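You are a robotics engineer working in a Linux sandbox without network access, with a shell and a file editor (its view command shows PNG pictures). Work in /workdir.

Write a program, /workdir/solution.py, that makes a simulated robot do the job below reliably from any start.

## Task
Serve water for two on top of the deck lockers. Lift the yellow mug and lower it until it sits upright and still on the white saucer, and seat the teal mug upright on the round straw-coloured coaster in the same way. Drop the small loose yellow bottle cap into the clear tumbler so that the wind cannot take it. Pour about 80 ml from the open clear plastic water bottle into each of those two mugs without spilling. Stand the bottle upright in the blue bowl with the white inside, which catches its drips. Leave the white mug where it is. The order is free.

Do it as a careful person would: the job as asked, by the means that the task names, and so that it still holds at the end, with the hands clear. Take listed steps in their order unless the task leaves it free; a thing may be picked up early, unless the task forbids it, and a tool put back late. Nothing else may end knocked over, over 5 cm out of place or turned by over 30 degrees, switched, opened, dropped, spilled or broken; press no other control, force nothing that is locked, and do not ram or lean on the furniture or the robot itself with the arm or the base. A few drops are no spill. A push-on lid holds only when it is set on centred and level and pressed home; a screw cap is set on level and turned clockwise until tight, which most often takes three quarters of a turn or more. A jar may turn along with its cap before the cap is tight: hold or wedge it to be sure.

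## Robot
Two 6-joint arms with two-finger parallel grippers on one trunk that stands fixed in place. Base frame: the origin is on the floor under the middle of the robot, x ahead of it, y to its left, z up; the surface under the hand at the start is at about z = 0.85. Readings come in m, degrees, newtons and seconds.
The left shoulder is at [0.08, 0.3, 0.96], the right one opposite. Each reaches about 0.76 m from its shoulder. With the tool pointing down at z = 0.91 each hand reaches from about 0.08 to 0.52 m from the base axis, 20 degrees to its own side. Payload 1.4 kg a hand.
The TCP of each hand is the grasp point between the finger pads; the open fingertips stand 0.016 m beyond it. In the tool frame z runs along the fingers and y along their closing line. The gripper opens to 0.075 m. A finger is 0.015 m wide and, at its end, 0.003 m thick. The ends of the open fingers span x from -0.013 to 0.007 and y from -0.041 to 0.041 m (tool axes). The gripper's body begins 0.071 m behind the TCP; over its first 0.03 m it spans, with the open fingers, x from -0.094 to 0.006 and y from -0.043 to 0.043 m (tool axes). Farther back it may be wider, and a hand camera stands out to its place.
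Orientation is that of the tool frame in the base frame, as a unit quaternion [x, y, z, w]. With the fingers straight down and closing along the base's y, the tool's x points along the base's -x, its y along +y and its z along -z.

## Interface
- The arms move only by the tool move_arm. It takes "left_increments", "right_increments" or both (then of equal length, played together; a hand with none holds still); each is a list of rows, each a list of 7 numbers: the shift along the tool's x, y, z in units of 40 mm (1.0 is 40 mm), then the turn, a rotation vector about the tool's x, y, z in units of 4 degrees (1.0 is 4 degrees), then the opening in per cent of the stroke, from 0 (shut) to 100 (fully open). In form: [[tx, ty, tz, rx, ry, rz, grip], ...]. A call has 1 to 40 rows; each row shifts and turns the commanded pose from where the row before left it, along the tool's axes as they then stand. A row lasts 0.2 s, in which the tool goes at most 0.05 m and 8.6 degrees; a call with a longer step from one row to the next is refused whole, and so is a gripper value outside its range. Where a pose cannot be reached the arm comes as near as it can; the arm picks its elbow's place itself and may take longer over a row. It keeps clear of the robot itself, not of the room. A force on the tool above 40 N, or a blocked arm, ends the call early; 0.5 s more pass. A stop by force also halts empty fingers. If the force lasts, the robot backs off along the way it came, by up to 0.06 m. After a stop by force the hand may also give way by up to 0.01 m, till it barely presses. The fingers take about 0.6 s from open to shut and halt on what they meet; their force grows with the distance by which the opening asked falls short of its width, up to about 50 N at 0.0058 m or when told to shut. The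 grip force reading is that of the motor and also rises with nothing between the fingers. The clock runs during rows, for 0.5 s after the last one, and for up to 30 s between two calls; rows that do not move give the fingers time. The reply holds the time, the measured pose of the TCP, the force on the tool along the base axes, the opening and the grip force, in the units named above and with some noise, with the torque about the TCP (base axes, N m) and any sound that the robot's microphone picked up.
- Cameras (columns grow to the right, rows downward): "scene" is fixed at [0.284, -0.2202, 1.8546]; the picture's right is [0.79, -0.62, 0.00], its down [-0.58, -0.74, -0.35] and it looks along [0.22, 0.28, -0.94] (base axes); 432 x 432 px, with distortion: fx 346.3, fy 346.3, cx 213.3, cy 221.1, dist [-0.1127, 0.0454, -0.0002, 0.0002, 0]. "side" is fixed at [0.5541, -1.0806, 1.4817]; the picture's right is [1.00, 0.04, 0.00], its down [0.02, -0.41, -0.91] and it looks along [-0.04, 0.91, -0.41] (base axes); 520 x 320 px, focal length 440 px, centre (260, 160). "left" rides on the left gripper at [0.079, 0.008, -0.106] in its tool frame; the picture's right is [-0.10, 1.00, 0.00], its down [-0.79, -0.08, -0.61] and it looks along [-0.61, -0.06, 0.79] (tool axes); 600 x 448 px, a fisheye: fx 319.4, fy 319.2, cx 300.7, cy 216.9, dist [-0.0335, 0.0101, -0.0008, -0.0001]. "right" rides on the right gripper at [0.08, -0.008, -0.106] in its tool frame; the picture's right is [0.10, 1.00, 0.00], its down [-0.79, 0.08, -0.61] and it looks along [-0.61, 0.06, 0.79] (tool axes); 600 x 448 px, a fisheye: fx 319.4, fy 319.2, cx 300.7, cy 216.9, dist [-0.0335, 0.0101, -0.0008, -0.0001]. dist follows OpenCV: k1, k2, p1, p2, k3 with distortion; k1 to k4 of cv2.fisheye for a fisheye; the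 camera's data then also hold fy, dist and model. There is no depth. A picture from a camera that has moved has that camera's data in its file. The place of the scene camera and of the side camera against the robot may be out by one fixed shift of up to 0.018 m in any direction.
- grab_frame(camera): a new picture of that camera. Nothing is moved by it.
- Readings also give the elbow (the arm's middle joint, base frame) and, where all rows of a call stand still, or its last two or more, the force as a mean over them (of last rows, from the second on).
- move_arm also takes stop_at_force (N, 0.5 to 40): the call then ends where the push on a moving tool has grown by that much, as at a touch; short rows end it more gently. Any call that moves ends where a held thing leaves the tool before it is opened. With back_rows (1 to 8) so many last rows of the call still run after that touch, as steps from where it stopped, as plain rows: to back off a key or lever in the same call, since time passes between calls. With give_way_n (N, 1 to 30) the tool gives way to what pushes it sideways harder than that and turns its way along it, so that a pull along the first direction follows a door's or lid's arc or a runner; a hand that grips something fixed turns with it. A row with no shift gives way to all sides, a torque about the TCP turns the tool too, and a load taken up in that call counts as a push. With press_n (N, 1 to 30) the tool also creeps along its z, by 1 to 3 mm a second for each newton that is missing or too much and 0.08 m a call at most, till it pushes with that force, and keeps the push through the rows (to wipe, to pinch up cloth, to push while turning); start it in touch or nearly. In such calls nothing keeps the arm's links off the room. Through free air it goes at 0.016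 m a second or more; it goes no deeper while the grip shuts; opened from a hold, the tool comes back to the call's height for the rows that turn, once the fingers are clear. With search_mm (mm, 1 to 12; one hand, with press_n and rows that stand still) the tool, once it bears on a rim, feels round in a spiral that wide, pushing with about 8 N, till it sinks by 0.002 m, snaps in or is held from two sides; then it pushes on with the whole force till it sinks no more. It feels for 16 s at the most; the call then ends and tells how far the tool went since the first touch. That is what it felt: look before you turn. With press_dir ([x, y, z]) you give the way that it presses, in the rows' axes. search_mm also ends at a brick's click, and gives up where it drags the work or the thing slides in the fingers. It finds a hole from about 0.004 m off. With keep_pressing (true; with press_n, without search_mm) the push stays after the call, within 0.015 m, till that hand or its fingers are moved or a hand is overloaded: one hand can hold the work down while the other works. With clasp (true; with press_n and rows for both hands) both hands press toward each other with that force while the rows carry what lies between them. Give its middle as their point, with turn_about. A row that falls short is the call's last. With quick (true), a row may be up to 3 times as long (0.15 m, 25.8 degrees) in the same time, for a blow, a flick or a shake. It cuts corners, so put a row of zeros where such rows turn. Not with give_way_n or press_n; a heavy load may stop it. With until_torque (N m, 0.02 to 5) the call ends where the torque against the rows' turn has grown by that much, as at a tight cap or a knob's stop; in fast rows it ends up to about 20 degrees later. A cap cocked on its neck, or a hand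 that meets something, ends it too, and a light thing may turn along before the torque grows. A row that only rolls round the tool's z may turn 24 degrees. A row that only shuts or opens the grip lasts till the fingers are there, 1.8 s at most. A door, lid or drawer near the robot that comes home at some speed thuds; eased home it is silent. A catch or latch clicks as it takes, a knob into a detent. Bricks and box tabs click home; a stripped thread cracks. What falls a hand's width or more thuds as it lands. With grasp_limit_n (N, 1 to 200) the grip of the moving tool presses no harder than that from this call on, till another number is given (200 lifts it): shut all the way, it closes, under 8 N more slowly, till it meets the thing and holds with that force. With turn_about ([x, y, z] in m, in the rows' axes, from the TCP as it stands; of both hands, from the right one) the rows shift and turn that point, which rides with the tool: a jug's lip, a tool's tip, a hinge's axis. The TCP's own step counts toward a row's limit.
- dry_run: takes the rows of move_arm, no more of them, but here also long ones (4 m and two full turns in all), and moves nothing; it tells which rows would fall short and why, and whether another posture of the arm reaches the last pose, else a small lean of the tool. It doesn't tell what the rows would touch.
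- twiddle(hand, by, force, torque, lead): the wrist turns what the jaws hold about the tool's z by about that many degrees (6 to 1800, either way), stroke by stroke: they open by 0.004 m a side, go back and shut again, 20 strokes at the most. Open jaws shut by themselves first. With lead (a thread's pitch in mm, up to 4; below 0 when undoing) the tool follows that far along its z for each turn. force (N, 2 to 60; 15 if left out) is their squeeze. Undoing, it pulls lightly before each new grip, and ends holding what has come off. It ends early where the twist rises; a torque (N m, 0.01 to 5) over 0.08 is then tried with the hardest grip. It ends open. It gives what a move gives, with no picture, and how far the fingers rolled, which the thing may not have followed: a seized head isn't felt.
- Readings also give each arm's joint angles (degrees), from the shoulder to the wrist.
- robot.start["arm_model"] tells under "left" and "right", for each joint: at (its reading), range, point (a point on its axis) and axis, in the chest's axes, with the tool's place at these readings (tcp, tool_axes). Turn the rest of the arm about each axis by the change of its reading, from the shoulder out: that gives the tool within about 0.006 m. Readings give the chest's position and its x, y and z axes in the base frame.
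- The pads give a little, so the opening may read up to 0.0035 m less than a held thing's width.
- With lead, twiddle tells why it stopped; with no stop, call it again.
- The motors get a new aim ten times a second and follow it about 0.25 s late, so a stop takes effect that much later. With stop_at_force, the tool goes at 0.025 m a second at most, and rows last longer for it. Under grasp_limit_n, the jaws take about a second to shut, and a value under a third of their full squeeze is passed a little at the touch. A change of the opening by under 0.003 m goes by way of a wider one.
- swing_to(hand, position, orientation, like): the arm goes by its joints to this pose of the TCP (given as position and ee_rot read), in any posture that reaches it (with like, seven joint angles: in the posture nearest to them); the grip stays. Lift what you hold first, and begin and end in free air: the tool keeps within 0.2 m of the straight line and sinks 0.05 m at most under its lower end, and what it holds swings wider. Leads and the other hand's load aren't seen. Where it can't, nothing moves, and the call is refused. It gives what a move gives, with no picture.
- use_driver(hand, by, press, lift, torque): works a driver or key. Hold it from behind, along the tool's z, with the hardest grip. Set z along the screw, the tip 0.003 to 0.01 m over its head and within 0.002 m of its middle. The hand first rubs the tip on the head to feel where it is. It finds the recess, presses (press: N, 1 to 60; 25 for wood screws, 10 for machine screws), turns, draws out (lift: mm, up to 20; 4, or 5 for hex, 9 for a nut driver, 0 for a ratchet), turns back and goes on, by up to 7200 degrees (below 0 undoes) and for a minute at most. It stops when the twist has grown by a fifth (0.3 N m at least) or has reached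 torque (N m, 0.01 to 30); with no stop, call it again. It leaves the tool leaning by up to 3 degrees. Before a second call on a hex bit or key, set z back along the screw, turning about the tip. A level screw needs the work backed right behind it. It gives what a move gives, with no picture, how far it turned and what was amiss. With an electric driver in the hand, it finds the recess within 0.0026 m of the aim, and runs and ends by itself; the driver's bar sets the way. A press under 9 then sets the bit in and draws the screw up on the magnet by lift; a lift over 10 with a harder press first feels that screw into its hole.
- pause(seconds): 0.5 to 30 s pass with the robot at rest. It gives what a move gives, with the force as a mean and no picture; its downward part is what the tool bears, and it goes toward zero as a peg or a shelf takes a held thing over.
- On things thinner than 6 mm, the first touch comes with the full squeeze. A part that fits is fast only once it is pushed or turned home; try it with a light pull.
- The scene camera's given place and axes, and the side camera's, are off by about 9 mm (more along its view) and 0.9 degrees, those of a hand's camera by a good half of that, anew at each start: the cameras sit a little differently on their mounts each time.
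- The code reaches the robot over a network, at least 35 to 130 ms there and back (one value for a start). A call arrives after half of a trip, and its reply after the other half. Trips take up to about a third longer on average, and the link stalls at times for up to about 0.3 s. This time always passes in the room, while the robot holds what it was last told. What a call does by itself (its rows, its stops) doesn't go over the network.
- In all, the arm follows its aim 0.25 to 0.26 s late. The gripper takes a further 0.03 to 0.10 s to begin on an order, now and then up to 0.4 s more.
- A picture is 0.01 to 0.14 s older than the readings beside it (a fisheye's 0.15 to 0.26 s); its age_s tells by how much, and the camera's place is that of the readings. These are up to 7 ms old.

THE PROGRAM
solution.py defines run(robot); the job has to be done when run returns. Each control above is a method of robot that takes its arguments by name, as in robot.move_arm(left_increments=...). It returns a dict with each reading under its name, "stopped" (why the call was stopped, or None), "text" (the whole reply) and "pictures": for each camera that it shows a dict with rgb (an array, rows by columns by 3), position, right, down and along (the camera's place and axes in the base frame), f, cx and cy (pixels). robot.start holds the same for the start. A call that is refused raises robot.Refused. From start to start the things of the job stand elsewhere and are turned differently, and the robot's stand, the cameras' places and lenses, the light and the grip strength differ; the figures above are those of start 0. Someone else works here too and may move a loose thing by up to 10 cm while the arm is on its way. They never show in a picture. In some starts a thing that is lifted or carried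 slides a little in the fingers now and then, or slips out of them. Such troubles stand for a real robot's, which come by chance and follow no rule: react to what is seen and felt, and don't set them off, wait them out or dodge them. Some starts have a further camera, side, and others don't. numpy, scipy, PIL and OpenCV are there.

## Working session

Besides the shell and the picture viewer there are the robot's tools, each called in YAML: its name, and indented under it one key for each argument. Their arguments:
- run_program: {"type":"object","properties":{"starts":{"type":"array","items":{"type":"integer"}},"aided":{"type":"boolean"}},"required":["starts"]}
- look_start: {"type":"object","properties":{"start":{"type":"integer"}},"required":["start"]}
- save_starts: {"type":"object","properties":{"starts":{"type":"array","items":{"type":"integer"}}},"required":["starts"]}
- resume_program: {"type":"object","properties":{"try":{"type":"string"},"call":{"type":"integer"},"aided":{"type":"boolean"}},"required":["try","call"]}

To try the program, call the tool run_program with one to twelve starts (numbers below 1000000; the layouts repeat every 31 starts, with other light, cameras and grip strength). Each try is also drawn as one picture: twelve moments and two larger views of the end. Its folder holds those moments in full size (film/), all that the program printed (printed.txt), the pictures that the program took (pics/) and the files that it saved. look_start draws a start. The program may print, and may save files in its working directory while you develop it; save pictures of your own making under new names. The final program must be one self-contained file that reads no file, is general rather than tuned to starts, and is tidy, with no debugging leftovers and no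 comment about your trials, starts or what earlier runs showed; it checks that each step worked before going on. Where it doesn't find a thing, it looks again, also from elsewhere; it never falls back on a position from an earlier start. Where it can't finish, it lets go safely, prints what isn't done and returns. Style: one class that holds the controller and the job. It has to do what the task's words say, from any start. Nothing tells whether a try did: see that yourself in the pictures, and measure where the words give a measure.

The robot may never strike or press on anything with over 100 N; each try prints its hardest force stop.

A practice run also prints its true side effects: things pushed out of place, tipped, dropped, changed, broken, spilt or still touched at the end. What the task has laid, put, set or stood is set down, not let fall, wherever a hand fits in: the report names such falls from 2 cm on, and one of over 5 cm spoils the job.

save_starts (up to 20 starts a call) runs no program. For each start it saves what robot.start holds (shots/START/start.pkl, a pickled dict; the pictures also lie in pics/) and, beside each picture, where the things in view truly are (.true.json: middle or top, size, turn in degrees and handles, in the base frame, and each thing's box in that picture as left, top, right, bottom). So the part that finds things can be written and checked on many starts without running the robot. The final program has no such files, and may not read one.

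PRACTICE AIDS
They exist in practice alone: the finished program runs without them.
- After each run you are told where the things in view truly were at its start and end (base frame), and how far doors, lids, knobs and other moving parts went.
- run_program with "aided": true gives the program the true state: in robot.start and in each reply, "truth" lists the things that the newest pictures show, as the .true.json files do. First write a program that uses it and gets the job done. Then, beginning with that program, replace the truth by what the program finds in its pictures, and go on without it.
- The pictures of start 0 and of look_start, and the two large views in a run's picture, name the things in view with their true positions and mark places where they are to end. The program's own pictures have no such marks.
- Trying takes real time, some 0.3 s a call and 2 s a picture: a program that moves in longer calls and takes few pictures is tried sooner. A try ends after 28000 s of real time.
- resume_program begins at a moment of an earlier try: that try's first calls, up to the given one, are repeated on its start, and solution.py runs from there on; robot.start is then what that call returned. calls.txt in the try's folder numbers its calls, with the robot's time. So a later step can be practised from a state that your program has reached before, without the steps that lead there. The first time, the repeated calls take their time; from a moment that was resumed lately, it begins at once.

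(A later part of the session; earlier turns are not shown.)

```bash
cd /workdir && cat src/d_find.py src/e_plan.py
```

```text
    # ------------------------------------------------------------------ finding things

    @staticmethod
    def lattice(centre, half, step):
        x, y = np.meshgrid(*(np.arange(-int(size / step), int(size / step) + 1) * step for size in half))
        return centre + np.stack([x.ravel(), y.ravel(), 0 * x.ravel()], -1)

    def resting(self, name, feet):
        """These places at the height at which the thing would rest there, on the lockers or on its seat."""
        feet = np.array(feet)
        feet[..., 2] = TOP
        if name in SEATS and SEATS[name][0] in self.known:
            seat, height = SEATS[name]
            feet[..., 2] += height * (np.linalg.norm((feet - self.foot(seat))[..., :2], axis=-1) < BODIES[seat][0][0])
        return feet

    @staticmethod
    def paired(name, other):
        return any({thing, seat} == {name, other} for thing, (seat, _) in SEATS.items())

    def match(self, views, name, feet, masks, reach):
        """How well a thing would fit the pictures at each of these feet: up to 1, and 0 where it is unseen."""
        total, count = np.sum([self.evidence(view, name, feet, mask, reach) for view, mask in zip(views, masks)], 0)
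        return total / (count + 4 * len(OUTLINES[name]) + 6)

    def search(self, name, views, centre, half):
        """The best vacant place for a thing within a rectangle, and its match."""
        masks = [self.free_mask(view, name) for view in views]
        feet = self.lattice(centre, half, 0.008)
        for other in self.known:
            if other != name and not self.paired(name, other):
                least = min(BODIES[name][0][0], 0.065) + min(BODIES[other][0][0], 0.065) - 0.02
                feet = feet[np.hypot(*(feet - self.foot(other))[:, :2].T) > least]
        feet = self.resting(name, feet)
        best = feet[np.argsort(-self.match(views, name, feet, masks, 0.006))[:12]]
        feet = np.concatenate([self.lattice(foot, (0.006, 0.006), 0.002) for foot in best])
        scores = self.match(views, name, feet, masks, 0.003)
        return feet[scores.argmax()], scores.max()

    def locate(self, name, views, centre=AREA[0], half=AREA[1], least=0.33):
        """Searches for a thing and tracks it from where it is found.  Tells whether it was."""
        foot, score = self.search(name, views, centre, half)
        if score > least:
            self.put(name, foot, 0.02)
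            for view in sorted(views, key=lambda view: -(self.agreement([view], name) or 0)):
                self.fit([view], [name], self.state.copy())
        return score > least

    def agreement(self, views, name):
        """The mean edge evidence for a thing being where it is believed to be, or None if too little shows."""
        total, count = np.sum([self.support(view, name) for view in views], 0)
        return total / count if count >= 12 else None

    def sees(self, views, name):
        return (self.agreement(views, name) or 0) > SURE[name]

    def doubted(self, views, name):
        """Whether the pictures as a whole, or one from a hand, speak against the belief about a thing."""
        groups = [views] + [[view] for view in views if view["camera"] in SIDE]
        agreements = [self.agreement(group, name) for group in groups]
        return any(agreement is not None and agreement < SURE[name] for agreement in agreements)

    def look(self, *cameras):
        """Takes pictures, updates the filter, and tracks down whatever has been moved or has slid."""
        views = [self.snap(camera) for camera in cameras]
        for view in views:
            self.absorb(view)
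        slid = [name for name in self.loads() if name != "cap" and self.refit_load(name, views)]
        doubted = [name for name in self.known if self.doubted(views, name)]
        for camera in self.fixed:
            if (slid or doubted) and camera not in cameras:
                views.append(self.snap(camera))
                self.absorb(views[-1])
        for name in doubted:
            agreement = self.agreement(views, name) or 0
            if agreement < SURE[name] + 0.15:
                self.locate(name, views, self.foot(name), (0.13, 0.13), max(0.3, agreement + 0.05))
        for view in views:
            for name in MUGS:
                if name in self.known:
                    self.vote_handle(view, name)
        return views

    def refit_load(self, name, views):
        """Fits a load anew as if it had slid in the fingers.  Keeps that, and says so, if it fits clearly better."""
        hand, before = self.holder(name), (self.state.copy(), self.covariance.copy())
        slot, spread = self.slot[hand, "load"], self.slide(hand, 0.007, 7 * DEG)
        root, sights = np.linalg.cholesky(spread), []
        for view in views:
            self.place_camera(view)
            edges = self.edges(view, self.masks(view, [name]))
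            if edges:
                sights.append((view, edges, self.twists(view, [name])[name][:, slot] @ root))
        total, count = np.sum([self.support(view, name) for view in views], 0)
        self.state[slot] += root @ self.likeliest(sights)
        self.covariance[slot, slot] += spread
        self.fit(views, [name], before[0])
        slid = sum(self.support(view, name)[0] for view in views) > total + 3 + 0.04 * count
        if not slid:
            self.state, self.covariance = before
        for view in views:
            self.place_camera(view)
        return slid

    def vote_handle(self, view, name):
        """Gathers evidence for the side on which a mug has its handle, from the colour beside its body."""
        foot, yaws = self.foot(name), np.arange(72) * 5 * DEG
        mask, image = self.free_mask(view, name, foot), self.channel(view, OUTLINES[name][0][3])
        rim = foot + 0.037 * self.heading(yaws) + 0.086 * UP
        shows = self.in_sight(view, mask, rim - view["eye"])
        if shows.sum() < 20 or not self.sees([view], name):
            return
        body = self.project(view, foot + self.hull_points(name)[0] * [1.08, 1.08, 1.03])
        cv2.fillConvexPoly(mask, cv2.convexHull(body.astype(np.int32)), 0)
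        points = foot + HANDLE[:, :1] * self.heading(yaws)[:, None] + HANDLE[:, 1:] * UP
        colour, own = (self.sample(image, self.project(view, part), 0) for part in (points, rim[shows]))
        votes = np.clip(3 * (colour / max(np.percentile(own, 70), 0.3) - 0.6), -1, 1)
        votes *= self.in_sight(view, mask, points - view["eye"])
        self.votes[name] = 0.9 * self.votes.get(name, 0) + votes.sum(-1)
        self.handle[name] = yaws[sum(np.roll(self.votes[name], k) for k in (-1, 0, 1)).argmax()]

    # ------------------------------------------------------------------ planning

    def optimise(self, merit, low, high, count):
        """The best parameters in a box and their merit, by sampling ever closer round the best so far."""
        low, high = np.array(low), np.array(high)
        draws = self.random.uniform(low, high, (count, len(low)))
        for width in (0.12, 0.06, 0.025):
            elite = draws[np.argsort(-merit(draws))[:12]]
            draws = elite[np.arange(count // 3) % len(elite)]
            draws[len(elite):] += width * (high - low) * self.random.standard_normal(draws[len(elite):].shape)
            draws = draws.clip(low, high)
        merits = merit(draws)
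        return draws[merits.argmax()], merits.max()

    def handle_spheres(self, yaw):
        centres = HANDLE[1:5, :1] * self.heading(np.asarray(yaw))[..., None, :] + HANDLE[1:5, 1:] * UP
        return np.concatenate([centres, np.full(centres.shape[:-1] + (1,), 0.011)], -1)

    def hand_spheres(self, opening, name=None, load=None):
        """Spheres round a hand and the thing that it carries, in the tool's axes."""
        spheres = [self.both_fingers(FINGER, opening), PALM]
        if name:
            edge = self.heading(np.arange(8) * np.pi / 4) * (BODIES[name][0][0] - 0.008) + 0.01 * UP
            parts = [np.c_[edge, np.full(8, 0.01)]]
            parts += [[(0, 0, z, radius)] for radius, height in BODIES[name]
                      for z in np.arange(height - radius / 2, radius, -0.03)]
            parts = np.concatenate(parts + ([self.handle_spheres(self.handle[name])] if name in self.handle else []))
            spheres.append(np.c_[load[0] + parts[:, :3] @ load[1].T, parts[:, 3]])
        return np.concatenate(spheres)

    def own_spheres(self, hand):
        name = self.held[hand]
        return self.hand_spheres(self.reply[hand + "_width"], name, name and self.load_frame(hand))

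    def arm_spheres(self, hand, poses, spheres):
        """The spheres round a whole arm at these poses, in the base frame, and the joints' room."""
        joints, room = self.joints_for(hand, poses)
        links, radii = self.forward(hand, joints, links=True)
        centres = np.concatenate([poses[..., None, :3] + spheres[:, :3] @ self.axes(poses).swapaxes(-1, -2), links], -2)
        radii = np.broadcast_to(np.r_[spheres[:, 3], radii][:, None], centres.shape[:-1] + (1,))
        return np.concatenate([centres, radii], -1), room

    def obstacles(self, hand=None, skip=(), gone=()):
        """Upright cylinders (x, y, radius, top) and spheres to keep off.  A skipped mug leaves its handle;
        with a hand, the other arm counts too."""
        names = [name for name in self.known if name not in gone]
        cylinders = [(*self.foot(name)[:2], radius, self.foot(name)[2] + height)
                     for name in names if name not in skip for radius, height in BODIES[name]]
        balls = [self.handle_spheres(self.handle[name]) + np.r_[self.foot(name), 0]
                 for name in names if name in self.handle]
        if hand:
            other = OTHER[hand]
            balls.append(self.arm_spheres(other, self.true_pose(other), self.own_spheres(other))[0] + [0, 0, 0, 0.01])
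        return np.reshape(cylinders, (-1, 4)), np.concatenate(balls + [np.zeros((0, 4))])

    def gaps(self, spheres, obstacles):
        """The least distance of each set of spheres from the obstacles, the lockers and the railing; distances
        beyond a hand's width are not told apart."""
        x, y, z, radius = np.ascontiguousarray(np.moveaxis(np.float32(spheres), -1, 0))
        railing = max([0.81] + [self.foot(name)[0] + BODIES[name][0][0] + 0.02 for name in self.known])
        gaps = np.minimum(z - TOP + 0.005, railing - x)
        for cx, cy, size, top in np.float32(obstacles[0]):
            out, over = np.sqrt((x - cx) ** 2 + (y - cy) ** 2) - size, z - top
            apart = np.sqrt(np.maximum(out, 0) ** 2 + np.maximum(over, 0) ** 2)
            gaps = np.minimum(gaps, apart + np.minimum(np.maximum(out, over), 0))
        low, high = (np.array([bound(part) for part in (x, y, z)]) for bound in (np.min, np.max))
        balls = obstacles[1]
        near = np.linalg.norm(balls[:, :3] - balls[:, :3].clip(low, high), axis=-1) < balls[:, 3] + 0.11
        for cx, cy, cz, size in np.float32(balls[near]):
            gaps = np.minimum(gaps, np.sqrt((x - cx) ** 2 + (y - cy) ** 2 + (z - cz) ** 2) - size)
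        return (gaps - radius).min(-1)

    def clearance(self, hand, poses, spheres, obstacles):
        """How far the arm keeps from everything at each pose; negative too where a pose is out of reach."""
        spheres, room = self.arm_spheres(hand, poses, spheres)
        gaps = self.gaps(spheres, obstacles)
        return np.where(room > 0, gaps, np.minimum(gaps, 0) + 0.2 * room - 0.005)

    def route(self, hand, start, goal, spheres, obstacles, carrying):
        """Poses along a smooth curve that keeps clear of everything, and keeps low with a load; or None."""

        def curve(bends, count):
            t = np.linspace(0, 1, count)[:, None]
            return start + t * (goal - start) + t * (1 - t) * np.c_[4 * (1 - t) ** 2, 6 * t * (1 - t), 4 * t * t] @ bends

        def costs(bends):
            poses = curve(bends, 24)
            gaps = self.clearance(hand, poses, spheres, obstacles)
            steps = np.linalg.norm(np.diff(poses, axis=-2) * SCALE, axis=-1)
            danger = np.maximum(wide - gaps, 0) ** 2 + 0.1 * np.maximum(0.006 - gaps, 0)
            height = carrying * np.maximum(poses[..., 1:, 2] - min(start[2], goal[2]), 0)
            return (steps * (1 + 30 * height) + (steps + 0.004) * 8000 * (danger[..., 1:] + danger[..., :-1])).sum(-1)

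        def varied(elite, count, width):
            noise = self.random.standard_normal((count, 3, 6)) + self.random.standard_normal((count, 1, 6))
            bends = elite[np.arange(count) % len(elite)] + width * spread * noise * self.random.random((count, 1, 1))
            return np.concatenate([elite, bends])

        wide, elite = 0.024 if carrying else 0.03, np.zeros((1, 3, 6))
        span = np.clip(np.linalg.norm((goal - start) * SCALE), 0.12, 0.25)
        spread = span * np.array([0.35, 0.35, 0.35, 1.2, 0 if carrying else 1.2, 0])
        for effort in range(4):
            for width in (1 + effort, 1, 0.6, 0.4, 0.25, 0.15) * bool(effort):
                bends = varied(elite, 80 * effort * (1 + (width > 1)), width)
                elite = bends[np.argsort(costs(bends))[:8]]
            poses = curve(elite[0], 80)
            gaps = self.clearance(hand, poses, spheres, obstacles)
            ends = min(gaps[0], gaps[-1]) - 0.003
            if gaps[-1] < -0.004:
                return None
            if gaps.min() > min((wide, 0.012, 0.009, 0.006)[effort], ends) and (effort or gaps[20:60].min() > wide):
                return poses
        return None

    def polar(self, hand, azimuth, radius, height, pitch, yaw=0, roll=0):
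        """The true pose for one that is read, given from the arm's base in degrees that count outward."""
        angles = np.array([azimuth + yaw, 0, roll]) * SIDE[hand] * DEG + [0, pitch * DEG, 0]
        place = BASE * [1, SIDE[hand], 0] + radius * self.heading(np.array(azimuth * SIDE[hand] * DEG)) + height * UP
        return self.as_pose(*self.true_frame(hand, self.inverse(hand, place, self.axes(np.r_[place, angles]))[0]))

    @staticmethod
    def bearing(hand, place):
        return np.arctan2(place[1] - BASE[1] * SIDE[hand], place[0] - BASE[0])

    def grasp_poses(self, name, foot, grasps):
        """The pose of each grasp (azimuth, pitch, variant), and the step back from it into free air.
        A mug is pinched at its rim, on the side that the variant's sign gives."""
        azimuth, pitch, variant = np.moveaxis(grasps, -1, 0)
        ahead, angles = self.heading(azimuth), np.stack([azimuth, pitch, 0 * pitch], -1)
        apex = self.axes(np.concatenate([ahead, angles], -1)) @ APEX
        if name == "bottle":
            position, back = foot + 0.004 * ahead + (0.1 + 0.012 * variant[..., None]) * UP, -0.07 * ahead
        elif name == "cap":
            position, back = foot + 0.002 * ahead + 0.001 * UP - apex, 0.035 * UP + 0 * ahead
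        else:
            slope = np.tan(pitch)[..., None]
            depth = np.minimum(0.021, 0.04 * slope)
            chord = depth / slope + np.minimum(depth / np.tan(pitch[..., None] + 42 * DEG), 0)
            wall = 0.0355 * np.sign(variant[..., None]) * np.cross(UP, ahead)
            position, back = foot + wall + chord / 2 * ahead + (0.088 - depth) * UP - apex, (depth + 0.02) * UP
        return np.concatenate([position, angles], -1), np.concatenate([back, 0 * back], -1)

    def farther(self, hand, place, margin):
        """The shift of a pose that tests whether the arm has this much reach to spare."""
        return np.r_[(margin + SHORTFALL) * self.heading(self.bearing(hand, place)), 0, 0, 0]

    def contact_clearance(self, hand, name, foot, grasps, obstacles, margin=0.0):
        """The clearance of grasps on a thing at this foot, from the step back to the hold, with a margin of reach."""
        poses, back = self.grasp_poses(name, foot, grasps)
        room = self.joints_for(hand, poses + self.farther(hand, foot, margin))[1]
        poses = np.stack([poses + (name == "cap") * back / 2, poses + back])
        gaps = self.clearance(hand, poses, self.hand_spheres(GRIPS[name].opening), obstacles).min(0)
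        return np.where(room > 0, gaps, np.minimum(gaps, 0) + 0.2 * room - 0.005)

    def goal_clearance(self, hand, name, goal, grasps, turns, obstacles, margin):
        """The same where the thing has been carried to the goal and turned."""
        grasps = grasps + np.multiply.outer(turns, [1, 0, 0])
        gaps = self.contact_clearance(hand, name, goal, grasps, obstacles, margin)
        if name in self.handle:
            handles = self.handle_spheres(self.handle[name] + turns) + np.r_[goal, 0]
            gaps = np.minimum(gaps, self.gaps(handles, obstacles) + 0.005)
        return gaps

    def plan_grasp(self, name, goal):
        """The best way to take a thing and carry it to the goal, or None."""
        hands = [hand for hand in (["right"] if name == "bottle" else SIDE) if not self.held[hand]]
        for margin in (0.03, 0.018, 0.008, 0.0, -0.004):
            plans = [plan for plan in (self.best_grasp(hand, name, goal, margin) for hand in hands) if plan]
            if plans:
                return max(plans, key=lambda plan: plan.merit - 12 * plan.peak)
        return None

    def best_grasp(self, hand, name, goal, margin):
        """One hand's best grasp with this margin of reach, or None."""
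        foot, pitches = self.foot(name), np.array(GRIPS[name].pitches) * DEG
        here = self.obstacles(skip=[name])
        there = self.obstacles(skip=["tumbler"] * (name == "cap"), gone=[name])
        offset = np.array([self.bearing(hand, foot), 0, 0])

        def gaps(draws):
            grasps = draws[..., :3] + offset
            turns = self.bearing(hand, goal) + draws[..., 3] - grasps[..., 0]
            return np.minimum(self.contact_clearance(hand, name, foot, grasps, here, max(margin, 0.002)),
                              self.goal_clearance(hand, name, goal, grasps, turns, there, margin))

        def merit(draws):
            free = gaps(draws)
            return (120 * np.minimum(free, 0.008) + 25 * np.minimum(free, 0.022) - draws[:, ::3] ** 2 @ [0.15, 0.15]
                    - 2 * np.abs(draws[:, 1] - pitches[1]) - 0.2 * (name == "bottle") * draws[:, 2])

        best, score = self.optimise(merit, [-1.2, pitches[0], -1, -1.2], [1.2, pitches[2], 1, 1.2], 900)
        if gaps(best) < 0:
            return None
        grasp = best[:3] + offset
        start = self.grasp_poses(name, foot, grasp)[0]
        load = (foot - start[:3]) @ self.axes(start), self.axes(start).T
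        end = self.carry_poses(load, goal + self.hover_height(name, goal) * UP, self.bearing(hand, goal) + best[3])
        start[2] += self.hover_height(name, foot)
        way = self.route(hand, start, end, self.hand_spheres(0.01, name, load), self.obstacles(gone=[name]), True)
        return None if way is None else Plan(hand, grasp, score, way[:, 2].max() - start[2])

    def carry_poses(self, load, foot, azimuths, tilts=np.eye(3)):
        """The poses at which a load has its foot there and is upright, with the tool at these azimuths; tilts
        turn it further about the foot."""
        spin = np.asarray(azimuths) - np.arctan2(load[1][2, 1], load[1][2, 0])
        axes = tilts @ self.turn(2, spin) @ load[1].T
        return self.as_pose(foot - axes @ load[0], axes)

    def plan_placing(self, hand, goal):
        """The best stance for setting a hand's load down at the goal, and the clearance there.  A stance is the
        tool's azimuth and a slight lean of the load, which lets the arm reach farther."""
        name, load = self.held[hand], self.load_frame(hand)
        yaws, leans = (grid.ravel() * DEG for grid in np.meshgrid(np.arange(-70, 71, 2), np.arange(0, 9.1, 1.5)))
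        azimuths = self.bearing(hand, goal) + yaws
        tilts = self.turn(2, azimuths) @ self.turn(1, -leans) @ self.turn(2, -azimuths)
        poses = self.carry_poses(load, goal, azimuths, tilts)
        back = self.grasp_poses(name, goal, poses[:, 3:])[1]
        obstacles = self.obstacles(skip=[SEATS[name][0]] * (name == "cap"))
        gaps = self.clearance(hand, np.stack([poses, poses + back]), self.hand_spheres(GRIPS[name].opening), obstacles)
        room = self.joints_for(hand, poses + self.farther(hand, goal, 0.002))[1]
        poses[:, 2] += self.hover_height(name, goal)
        above = self.clearance(hand, poses, self.own_spheres(hand), obstacles)
        gaps = np.minimum(gaps.min(0), above + 0.003)
        best = np.argmax(np.minimum(gaps, 0.025) + 0.3 * np.minimum(room, 0) - 0.004 * yaws ** 2 - 0.2 * leans)
        return (azimuths[best], tilts[best]), gaps[best]

    def hover_height(self, name, goal):
        """How high over the goal a load must be to clear the rim of its seat."""
        seat = SEATS[name][0]
        on_seat = seat in self.known and np.hypot(*(goal - self.foot(seat))[:2]) < 0.03
        return TOP + on_seat * BODIES[seat][0][1] + 0.027 - goal[2]

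    def pour_poses(self, load, foot, pours, tilts):
        """The right hand's poses for pours (azimuth, direction, drop) into a mug at this foot, at these tilts."""
        azimuth, direction, drop = (column[..., None] for column in np.moveaxis(pours, -1, 0))
        toward, sine, cosine = self.heading(direction), np.sin(tilts)[:, None], np.cos(tilts)[:, None]
        height = drop[..., None] + np.maximum(0.088, 0.213 * cosine + 0.018 * sine)
        lip = foot + height * UP - np.interp(tilts, [0, 40 * DEG], [0.1, 0.007])[:, None] * toward
        base = lip - 0.213 * (sine * toward + cosine * UP) - 0.012 * (cosine * toward - sine * UP)
        turns = self.turn(2, direction) @ self.turn(1, tilts) @ self.turn(2, -direction)
        return self.carry_poses(load, base, azimuth, turns)

    def plan_pour(self, name, foot, load, margin):
        """The best pour into a mug at this foot, a pose from which the left hand can watch it, and the spheres
        that the right arm then takes up; or None."""
        tilts, spheres = np.array([0, 14, 28, 42, 55, 66, 75, 84, 94]) * DEG, self.hand_spheres(0.06, "bottle", load)
        here = np.hypot(*(foot - self.foot(name))[:2]) < 0.03
        others = self.obstacles(skip=[name], gone=["bottle"] + [name] * (not here))
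        radius, height = BODIES[name][0]
        obstacles = np.r_[others[0], [[foot[0], foot[1], radius, foot[2] + height]]], others[1]
        bearing = self.bearing("right", foot)

        def pours(draws):
            return draws @ [[1, 1, 0], [0, 1, 0], [0, 0, 1]] + [bearing, bearing + np.pi / 2, 0]

        def gaps(draws):
            poses = self.pour_poses(load, foot, pours(draws), tilts)
            room = np.minimum(self.joints_for("right", poses + self.farther("right", foot, margin))[1], 0)
            room += np.minimum(BOTTLE_REACH - np.linalg.norm(poses[..., :2] - BASE[:2] * [1, -1], axis=-1), 0)
            return np.where(room < 0, 0.2 * room, self.clearance("right", poses, spheres, obstacles)).min(-1)

        def merit(draws):
            return 100 * np.minimum(gaps(draws), 0.016) - 25 * draws[:, 2] - draws[:, :2] ** 2 @ [0.2, 0.6]

        best = self.optimise(merit, [-65 * DEG, -45 * DEG, 0.035], [25 * DEG, 25 * DEG, 0.085], 360)[0]
        if gaps(best) < min(margin, 0.012):
            return None
        arm = self.arm_spheres("right", self.pour_poses(load, foot, pours(best), tilts), spheres)[0]
        watch = self.plan_view("left", foot + 0.07 * UP, (50, 56, 64), 0.22, arm, others, 0.012 + margin)
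        return None if watch is None else (pours(best), watch, arm.reshape(-1, 4))

    def plan_view(self, hand, target, elevations, distance, arm, obstacles, margin):
        """A pose whose camera sees the target from about this far and this high (least, best, most), clear of
        and not blinded by the other arm's spheres at each of its poses; or None."""
        obstacles = obstacles[0], np.concatenate([obstacles[1], arm.reshape(-1, 4)])

        def assess(draws):
            azimuth, elevation, reach, spin, across, up = np.moveaxis(draws, -1, 0)
            sight = self.turn(2, self.bearing(hand, target) + azimuth) @ self.turn(1, elevation + np.pi / 2)
            axes = sight @ self.turn(2, spin) @ self.turn(1, -across) @ self.turn(0, -up) @ self.mount[hand][1].T
            ray = -reach[..., None] * sight[..., 2]
            poses = self.as_pose(target + ray - axes @ self.mount[hand][0], axes)
            line = target + np.linspace(0.3, 1, 8)[:, None] * ray[..., None, :]
            blind = self.gaps(np.insert(line, 3, 0.0, -1), (np.zeros((0, 4)), arm[-1]))
            steep = 0.1 * (70 * DEG - poses[..., 4]) + 0.05
            room = np.minimum(self.joints_for(hand, poses + self.farther(hand, target, 0.012))[1] - 2 * DEG, 0)
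            gaps = self.clearance(hand, poses, self.hand_spheres(STROKE), obstacles)
            return poses, np.minimum(np.minimum(gaps, blind + 0.015), steep) + room

        def merit(draws):
            return (60 * np.minimum(assess(draws)[1], 0.045) - 8 * np.abs(draws[:, 2] - distance)
                    - 3 * np.abs(draws[:, 1] - elevations[1] * DEG) - 0.5 * draws[:, 4] ** 2)

        best = self.optimise(merit, [-1.2, elevations[0] * DEG, 0.85 * distance, -0.6, -0.65, 0.26],
                             [1.2, elevations[2] * DEG, 1.5 * distance, 3.8, 0.65, 0.44], 900)[0]
        pose, gap = assess(best)
        return pose if gap > margin else None

    def free_spots(self, name, near):
        """Vacant places amid the things where this one could stand, the nearest first."""
        feet = np.array([self.foot(other) for other in self.known])
        low, high = feet.min(0), feet.max(0)
        spots = self.lattice((low + high) / 2 * [1, 1, 0] + TOP * UP, (high - low)[:2] / 2 - 0.015, 0.025)
        body = np.c_[spots + 0.045 * UP, np.full(len(spots), BODIES[name][0][0])][:, None]
        cylinders, balls = self.obstacles(gone=[name])
        cylinders[:, 3] = 2
        room = self.gaps(body + [0, 0, 0.02, 0], (cylinders, balls))
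        order = np.argsort(np.linalg.norm(spots - near, axis=-1) - 4 * np.minimum(room, 0.03))
        return spots[order][room[order] > 0.012]
```

```bash
cd /workdir && cat src/f_move.py && cat dry.py && ls runs && ls
```

```text
    # ------------------------------------------------------------------ moving

    def sag(self, hand, joints):
        """How far each joint gives way, in radians for each newton of load."""
        position, axes = self.forward(hand, joints[..., None, :] + np.r_[np.zeros((1, 6)), 1e-4 * np.eye(6)])
        heights = (position + axes @ self.load_centre[hand])[..., 2]
        return (heights[..., 1:] - heights[..., :1]) / 1e-4 / STIFFNESS

    def play(self, hand, joints, weights=None, **options):
        """Runs through these joint readings, one a row, aiming past them by what the load will sag."""
        joints = np.array(joints)
        weights = np.broadcast_to(self.weight[hand] if weights is None else weights, len(joints))
        aims = joints + self.trim[hand] + self.sag(hand, joints) * weights[:, None]
        rows = []
        for position, axes in zip(*self.forward(hand, np.clip(aims, *JOINT_RANGE))):
            start, turned = self.command[hand]
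            shift, turn = (position - start) @ turned, Rotation.from_matrix(turned.T @ axes).as_rotvec()
            parts = int(max(np.linalg.norm(shift) / 0.048, np.linalg.norm(turn) / (8.3 * DEG))) + 1
            for part in range(parts):
                step = Rotation.from_rotvec(-turn * part / parts).apply(shift / parts)
                rows.append(np.r_[step / 0.04, turn / parts / (4 * DEG), 100 * self.opening[hand] / STROKE].tolist())
            self.command[hand] = position, axes
        self.wanted[hand] = joints[-1]
        for first in range(0, len(rows), 40):
            self.reply = self.robot.move_arm(**{hand + "_increments": rows[first:first + 40]}, **options)
            lost = self.held[hand] and self.reply[hand + "_width"] < GRIPS[self.held[hand]].widths[0]
            if lost:
                self.drop_load(hand)
            if self.reply["stopped"] or "out of reach" in self.reply["text"]:
                reason = self.reply["stopped"] or "out of reach"
                self.resume(hand)
                raise RuntimeError(f"the {hand} arm stopped: {reason}")
            if lost:
                raise RuntimeError(f"the {hand} hand lost its load")

    def resume(self, hand):
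        """After a stop the robot's own aim is unknown, so this sets a new one where the arm is."""
        self.wanted[hand], self.trim[hand] = self.read_joints(hand), np.zeros(6)
        aim = self.wanted[hand] + self.sag(hand, self.wanted[hand]) * self.weight[hand]
        position, axes = self.command[hand] = self.forward(hand, np.clip(aim, *JOINT_RANGE))
        self.reply = self.robot.swing_to(hand=hand, position=position.tolist(), like=self.reply[hand + "_joint angles"],
                                         orientation=Rotation.from_matrix(axes).as_quat().tolist())

    def follow(self, hand, poses, speed):
        """Goes along a path of poses at about this speed, starting and stopping gently."""
        lengths = np.r_[0, np.cumsum(np.linalg.norm(np.diff(poses, axis=0) * SCALE, axis=-1))]
        count = int(lengths[-1] / (0.2 * speed)) + 3
        paces = np.minimum(np.minimum(np.arange(count) + 1, count - np.arange(count)), 3)
        stations = np.r_[np.cumsum(paces) / paces.sum(), 1] * lengths[-1]
        joints, room = self.joints_for(hand, np.array([np.interp(stations, lengths, part) for part in poses.T]).T)
        if room[-1] < -3 * DEG:
            raise RuntimeError(f"the {hand} arm cannot reach")
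        self.play(hand, joints)

    def glide(self, hand, pose, tolerance=0.0015):
        """A short straight move, corrected until the readings agree with it."""
        self.follow(hand, np.array([self.as_pose(*self.true_frame(hand, self.wanted[hand])), pose]), 0.045)
        self.settle(hand, tolerance)

    def settle(self, hand, tolerance=0.0015):
        """Aims past the wanted joint readings by what friction holds back; what is left over is put down to weight."""
        joints, most = self.wanted[hand], 0.25 / STIFFNESS + DEG
        for _ in range(3):
            if np.linalg.norm(self.forward(hand, joints)[0] - self.reading(hand)[0]) < tolerance:
                break
            trim = self.trim[hand] + 0.9 * (joints - self.read_joints(hand))
            self.trim[hand] = np.clip(trim, -most, most)
            if self.held[hand] not in (None, "cap"):
                sag = self.sag(hand, joints)
                self.weight[hand] = np.clip(self.weight[hand] + (trim - self.trim[hand]) @ sag / (sag @ sag), 0, 6)
            self.play(hand, [joints] * 2)

    def travel(self, hand, goal, short=0.0):
        """Goes to a pose by a free way, or to where so much of the way is left."""
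        carrying = self.held[hand] not in (None, "cap")
        poses = self.route(hand, self.true_pose(hand), goal, self.own_spheres(hand), self.obstacles(hand), carrying)
        if poses is None:
            raise RuntimeError(f"the {hand} arm has no free way")
        left = np.r_[np.cumsum(np.linalg.norm(np.diff(poses, axis=0) * SCALE, axis=-1)[::-1])[::-1], 0]
        if short and left[0] < short + 0.04:
            return
        self.trim[hand] = np.zeros(6)
        self.follow(hand, poses[left >= short], 0.1 if carrying else 0.2)

    def sweep(self, hand, pose):
        """Goes to a pose by turning the joints evenly; for moves that keep away from the lockers."""
        start, goal = self.wanted[hand], self.joints_for(hand, pose)[0]
        steps = np.linspace(0, 1, int(np.abs(goal - start).max() / (7 * DEG)) + 3)[1:]
        self.play(hand, start + np.r_[steps, 1][:, None] * (goal - start))

    def park(self, hand):
        pose = self.polar(hand, *PARKED)
        if not self.held[hand] and np.linalg.norm(self.true_pose(hand)[:3] - pose[:3]) > 0.05:
            self.travel(hand, pose)

    def grip(self, hand, opening, rows=4, **options):
        self.opening[hand] = opening
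        self.play(hand, [self.wanted[hand]] * rows, **options)

    def take_load(self, hand, name):
        """From now on the thing is tracked in the tool's axes."""
        position, axes = self.true_frame(hand)
        foot, slot = (self.foot(name) - position) @ axes, self.slot[hand, "load"]
        if name not in MUGS:
            foot[1] = 0
        self.restart((hand, "load"), np.r_[foot, Rotation.from_matrix(axes.T).as_rotvec()], [0.0015] * 3 + [DEG] * 3)
        self.covariance[slot, slot] += self.slide(hand, 0.002, (8 if name in MUGS else 2) * DEG)
        self.load_centre[hand] = foot + axes[2] * BODIES[name][0][1] * 0.45
        self.held[hand] = name
        self.forget(name)

    def drop_load(self, hand):
        """From now on the hand's load is tracked where it stands."""
        name = self.held[hand]
        foot, axes = self.thing_frame(name)
        if name in self.handle:
            self.handle[name] += np.arctan2(axes[1, 0], axes[0, 0])
        self.held[hand], self.weight[hand] = None, 0.0
        self.put(name, self.resting(name, foot), 0.012)

"""kinematic dry test of the planner on all layouts"""
import sys,time,traceback
from off import *
class Kin:
    class Refused(Exception): pass
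    def __init__(s,start): s.start=start;s.r=dict(start);s.t=0;s.rows=0
    def move_arm(s,**k):
        for h in SIDE:
            if h+'_increments' in k:
                p=np.array(s.r[h+'_position']);R=Rotation.from_quat(s.r[h+'_ee_rot'])
                for row in k[h+'_increments']:
                    assert np.linalg.norm(row[:3])*.04<.05 and np.linalg.norm(row[3:6])*4<8.6
                    p=p+R.apply(np.array(row[:3])*.04);R=R*Rotation.from_rotvec(np.radians(row[3:6])*4);s.t+=.2
                s.t+=.6;wd=row[6]*.00075
                if wd==0: wd={200:.006,15:.029,45:.06}[s.lim[h] if 'grasp_limit_n' not in k else k['grasp_limit_n']]
                if 'grasp_limit_n' in k:s.lim[h]=k['grasp_limit_n']
                s.r=dict(s.r,**{h+'_position':p,h+'_ee_rot':R.as_quat(),h+'_width':wd,'t':s.t,'stopped':None,'text':''})
        return s.r
    lim={}
def why(w,hand,p):
    S,room=w.arm_spheres(hand,p,w.own_spheres(hand));ob=w.obstacles(hand)
    g=w.gaps(S[:,None],ob);i=g.argmin();g2=w.gaps(S[:,None],w.obstacles())
    print('   ',p[:3]*1000,np.degrees(p[3:]),'room %.1f'%np.degrees(room),np.degrees(w.joints_for(hand,p)[0]),'gap',i,S[i]*1000,'%.1f'%(g[i]*1000),'w/o arm %.1f'%(g2.min()*1000))
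class Dry(WaterService):
    def sag(s,h,j): return 0*j+1e-9
    def snap(s,c): return {'camera':c}
    def calibrate_mount(s,v): return True
    def look(s,*c): return [{}]*len(c)
    def agreement(s,v,n): return 1
    def age(s,v): pass
    def survey(s):
        if not s.known:
            for n in s.W: s.put(n,s.W[n])
            s.handle=dict(s.Y)
        for h in SIDE:
            if not s.held[h]: s.travel(h,s.polar(h,*LOOKOUTS[0][h]))
    def splash(s,p,t): super().splash(p,np.radians(90))
    def measure(s,v,n): return 80
    def pick(s,n,g,*a):
        if s.holder(n): return s.holder(n)
        h=super().pick(n,g,*a);p=s.true_pose(h);s.log.append(f'{n[:3]}:{h[0]} p{np.degrees(p[4]):.0f}');return h
    def place(s,h,g):
        n=s.held[h];super().place(h,g)
        if not s.seated(n): s.log.append('@%.2f,%.2f'%tuple(s.foot(n)[:2]))
    def travel(s,h,g,short=0.):
        s.real=True
        try: super().travel(h,g,short)
        except RuntimeError:
            import inspect
            print('   in',[f.function for f in inspect.stack()[1:4]],s.held);why(s,h,s.true_pose(h));why(s,h,g);raise
        finally: s.real=False
    real=False
    def route(s,h,*a):
        P=super().route(h,*a)
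        if s.real and P is not None:
            G=s.clearance(h,P,s.own_spheres(h),s.obstacles(h));s.gap=min(s.gap,G[20:60].min())
            if s.held[h] not in(None,'cap'):
                z=(P[:,:3]+s.axes(P)@s.load_frame(h)[0])[:,2].max()-TOP
                if z>(.105 if s.held[h]=='bottle' else .06): s.log.append('^%.0f'%(z*1000))
        return P
    def plan_pour(s,n,f,l,m):
        r=super().plan_pour(n,f,l,m)
        if m<.01 and r: s.log.append('pour(%.0f,%.0f,%.0fmm)'%(np.degrees(r[0][0]-s.bearing('right',f)),np.degrees(r[0][1]-r[0][0])-90,r[0][2]*1000))
        return r
def perturb(w,i):
    g=np.random.default_rng(i)
    for h in SIDE: w.state[w.slot[h]]=w.spread[w.slot[h]]*g.standard_normal(15).clip(-2,2)*np.r_[[.9]*6,[0]*6,[.3]*3]
    if i>=62:
        n=g.choice(list(w.W))
        for _ in range(200):
            a=g.uniform(0,6.3);p=w.W[n]+g.uniform(.04,.1)*np.array([np.cos(a),np.sin(a),0])
            if .4<p[0]<.75 and min(np.hypot(p[0]-.06,abs(p[1])-.3),9)<.72 and all(np.hypot(*(p-q)[:2])>BODIES[n][0][0]+BODIES[o][0][0]+.025 for o,q in w.W.items() if o!=n): w.W[n]=p;print('moved',n,end=' ');break
if __name__=='__main__':
  for i in map(int,sys.argv[1:]):
    w=Dry(Kin(load(i%31)));w.W,w.Y=layout(i);perturb(w,i);w.log=[];w.gap=1;w.high=0;t0=time.time()
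    try: w.serve()
    except Exception: traceback.print_exc()
    print(i,' '.join(w.log),'gap %.0f'%(w.gap*1000),'sim %.0f cpu %.0f'%(w.robot.t,time.time()-t0),flush=True)
003_start0
004_start0
005_start0
006_start0
007_start0
007_start1
007_start12
007_start17
007_start21
007_start24
007_start27
007_start3
007_start30
007_start5
007_start8
007_start9
008_start0
008_start1
008_start17
008_start2
009_start0
009_start1
009_start12
009_start24
010_start0
010_start1
010_start12
010_start24
011_start0
011_start1
011_start12
011_start24
012_start0
013_start12
014_start12
a0.txt
a1.txt
ag.py
ag0.pkl
ag1.pkl
ag2.py
bak
d0.txt
d1.txt
dbg.py
dry.py
dryall.sh
e.py
e1.py
e2.py
e3.py
e4.py
e5.py
e6.py
e7.py
e8.py
ed.py
feat.py
fit0.py
fm.py
fm2.py
fm3.py
fm_009_start0.pkl
fm_009_start1.pkl
fm_009_start12.pkl
fm_009_start24.pkl
k0.py
lg.py
lib0.py
mk.py
off.py
pics
r0.txt
r12.txt
resume.py
rl.py
rs.py
runs
shots
show.sh
smoke.py
sol.py
solution.py
src
start0
t.py
t1.py
t10.py
t11.py
t12.py
t13.py
t14.py
t15.py
t16.py
t17.py
t2.py
t3.py
t4.py
t5.py
t6.py
t7.py
t8.py
t9.py
t9b.py
util.py
v
vw.py
x1.py
x2.py
```

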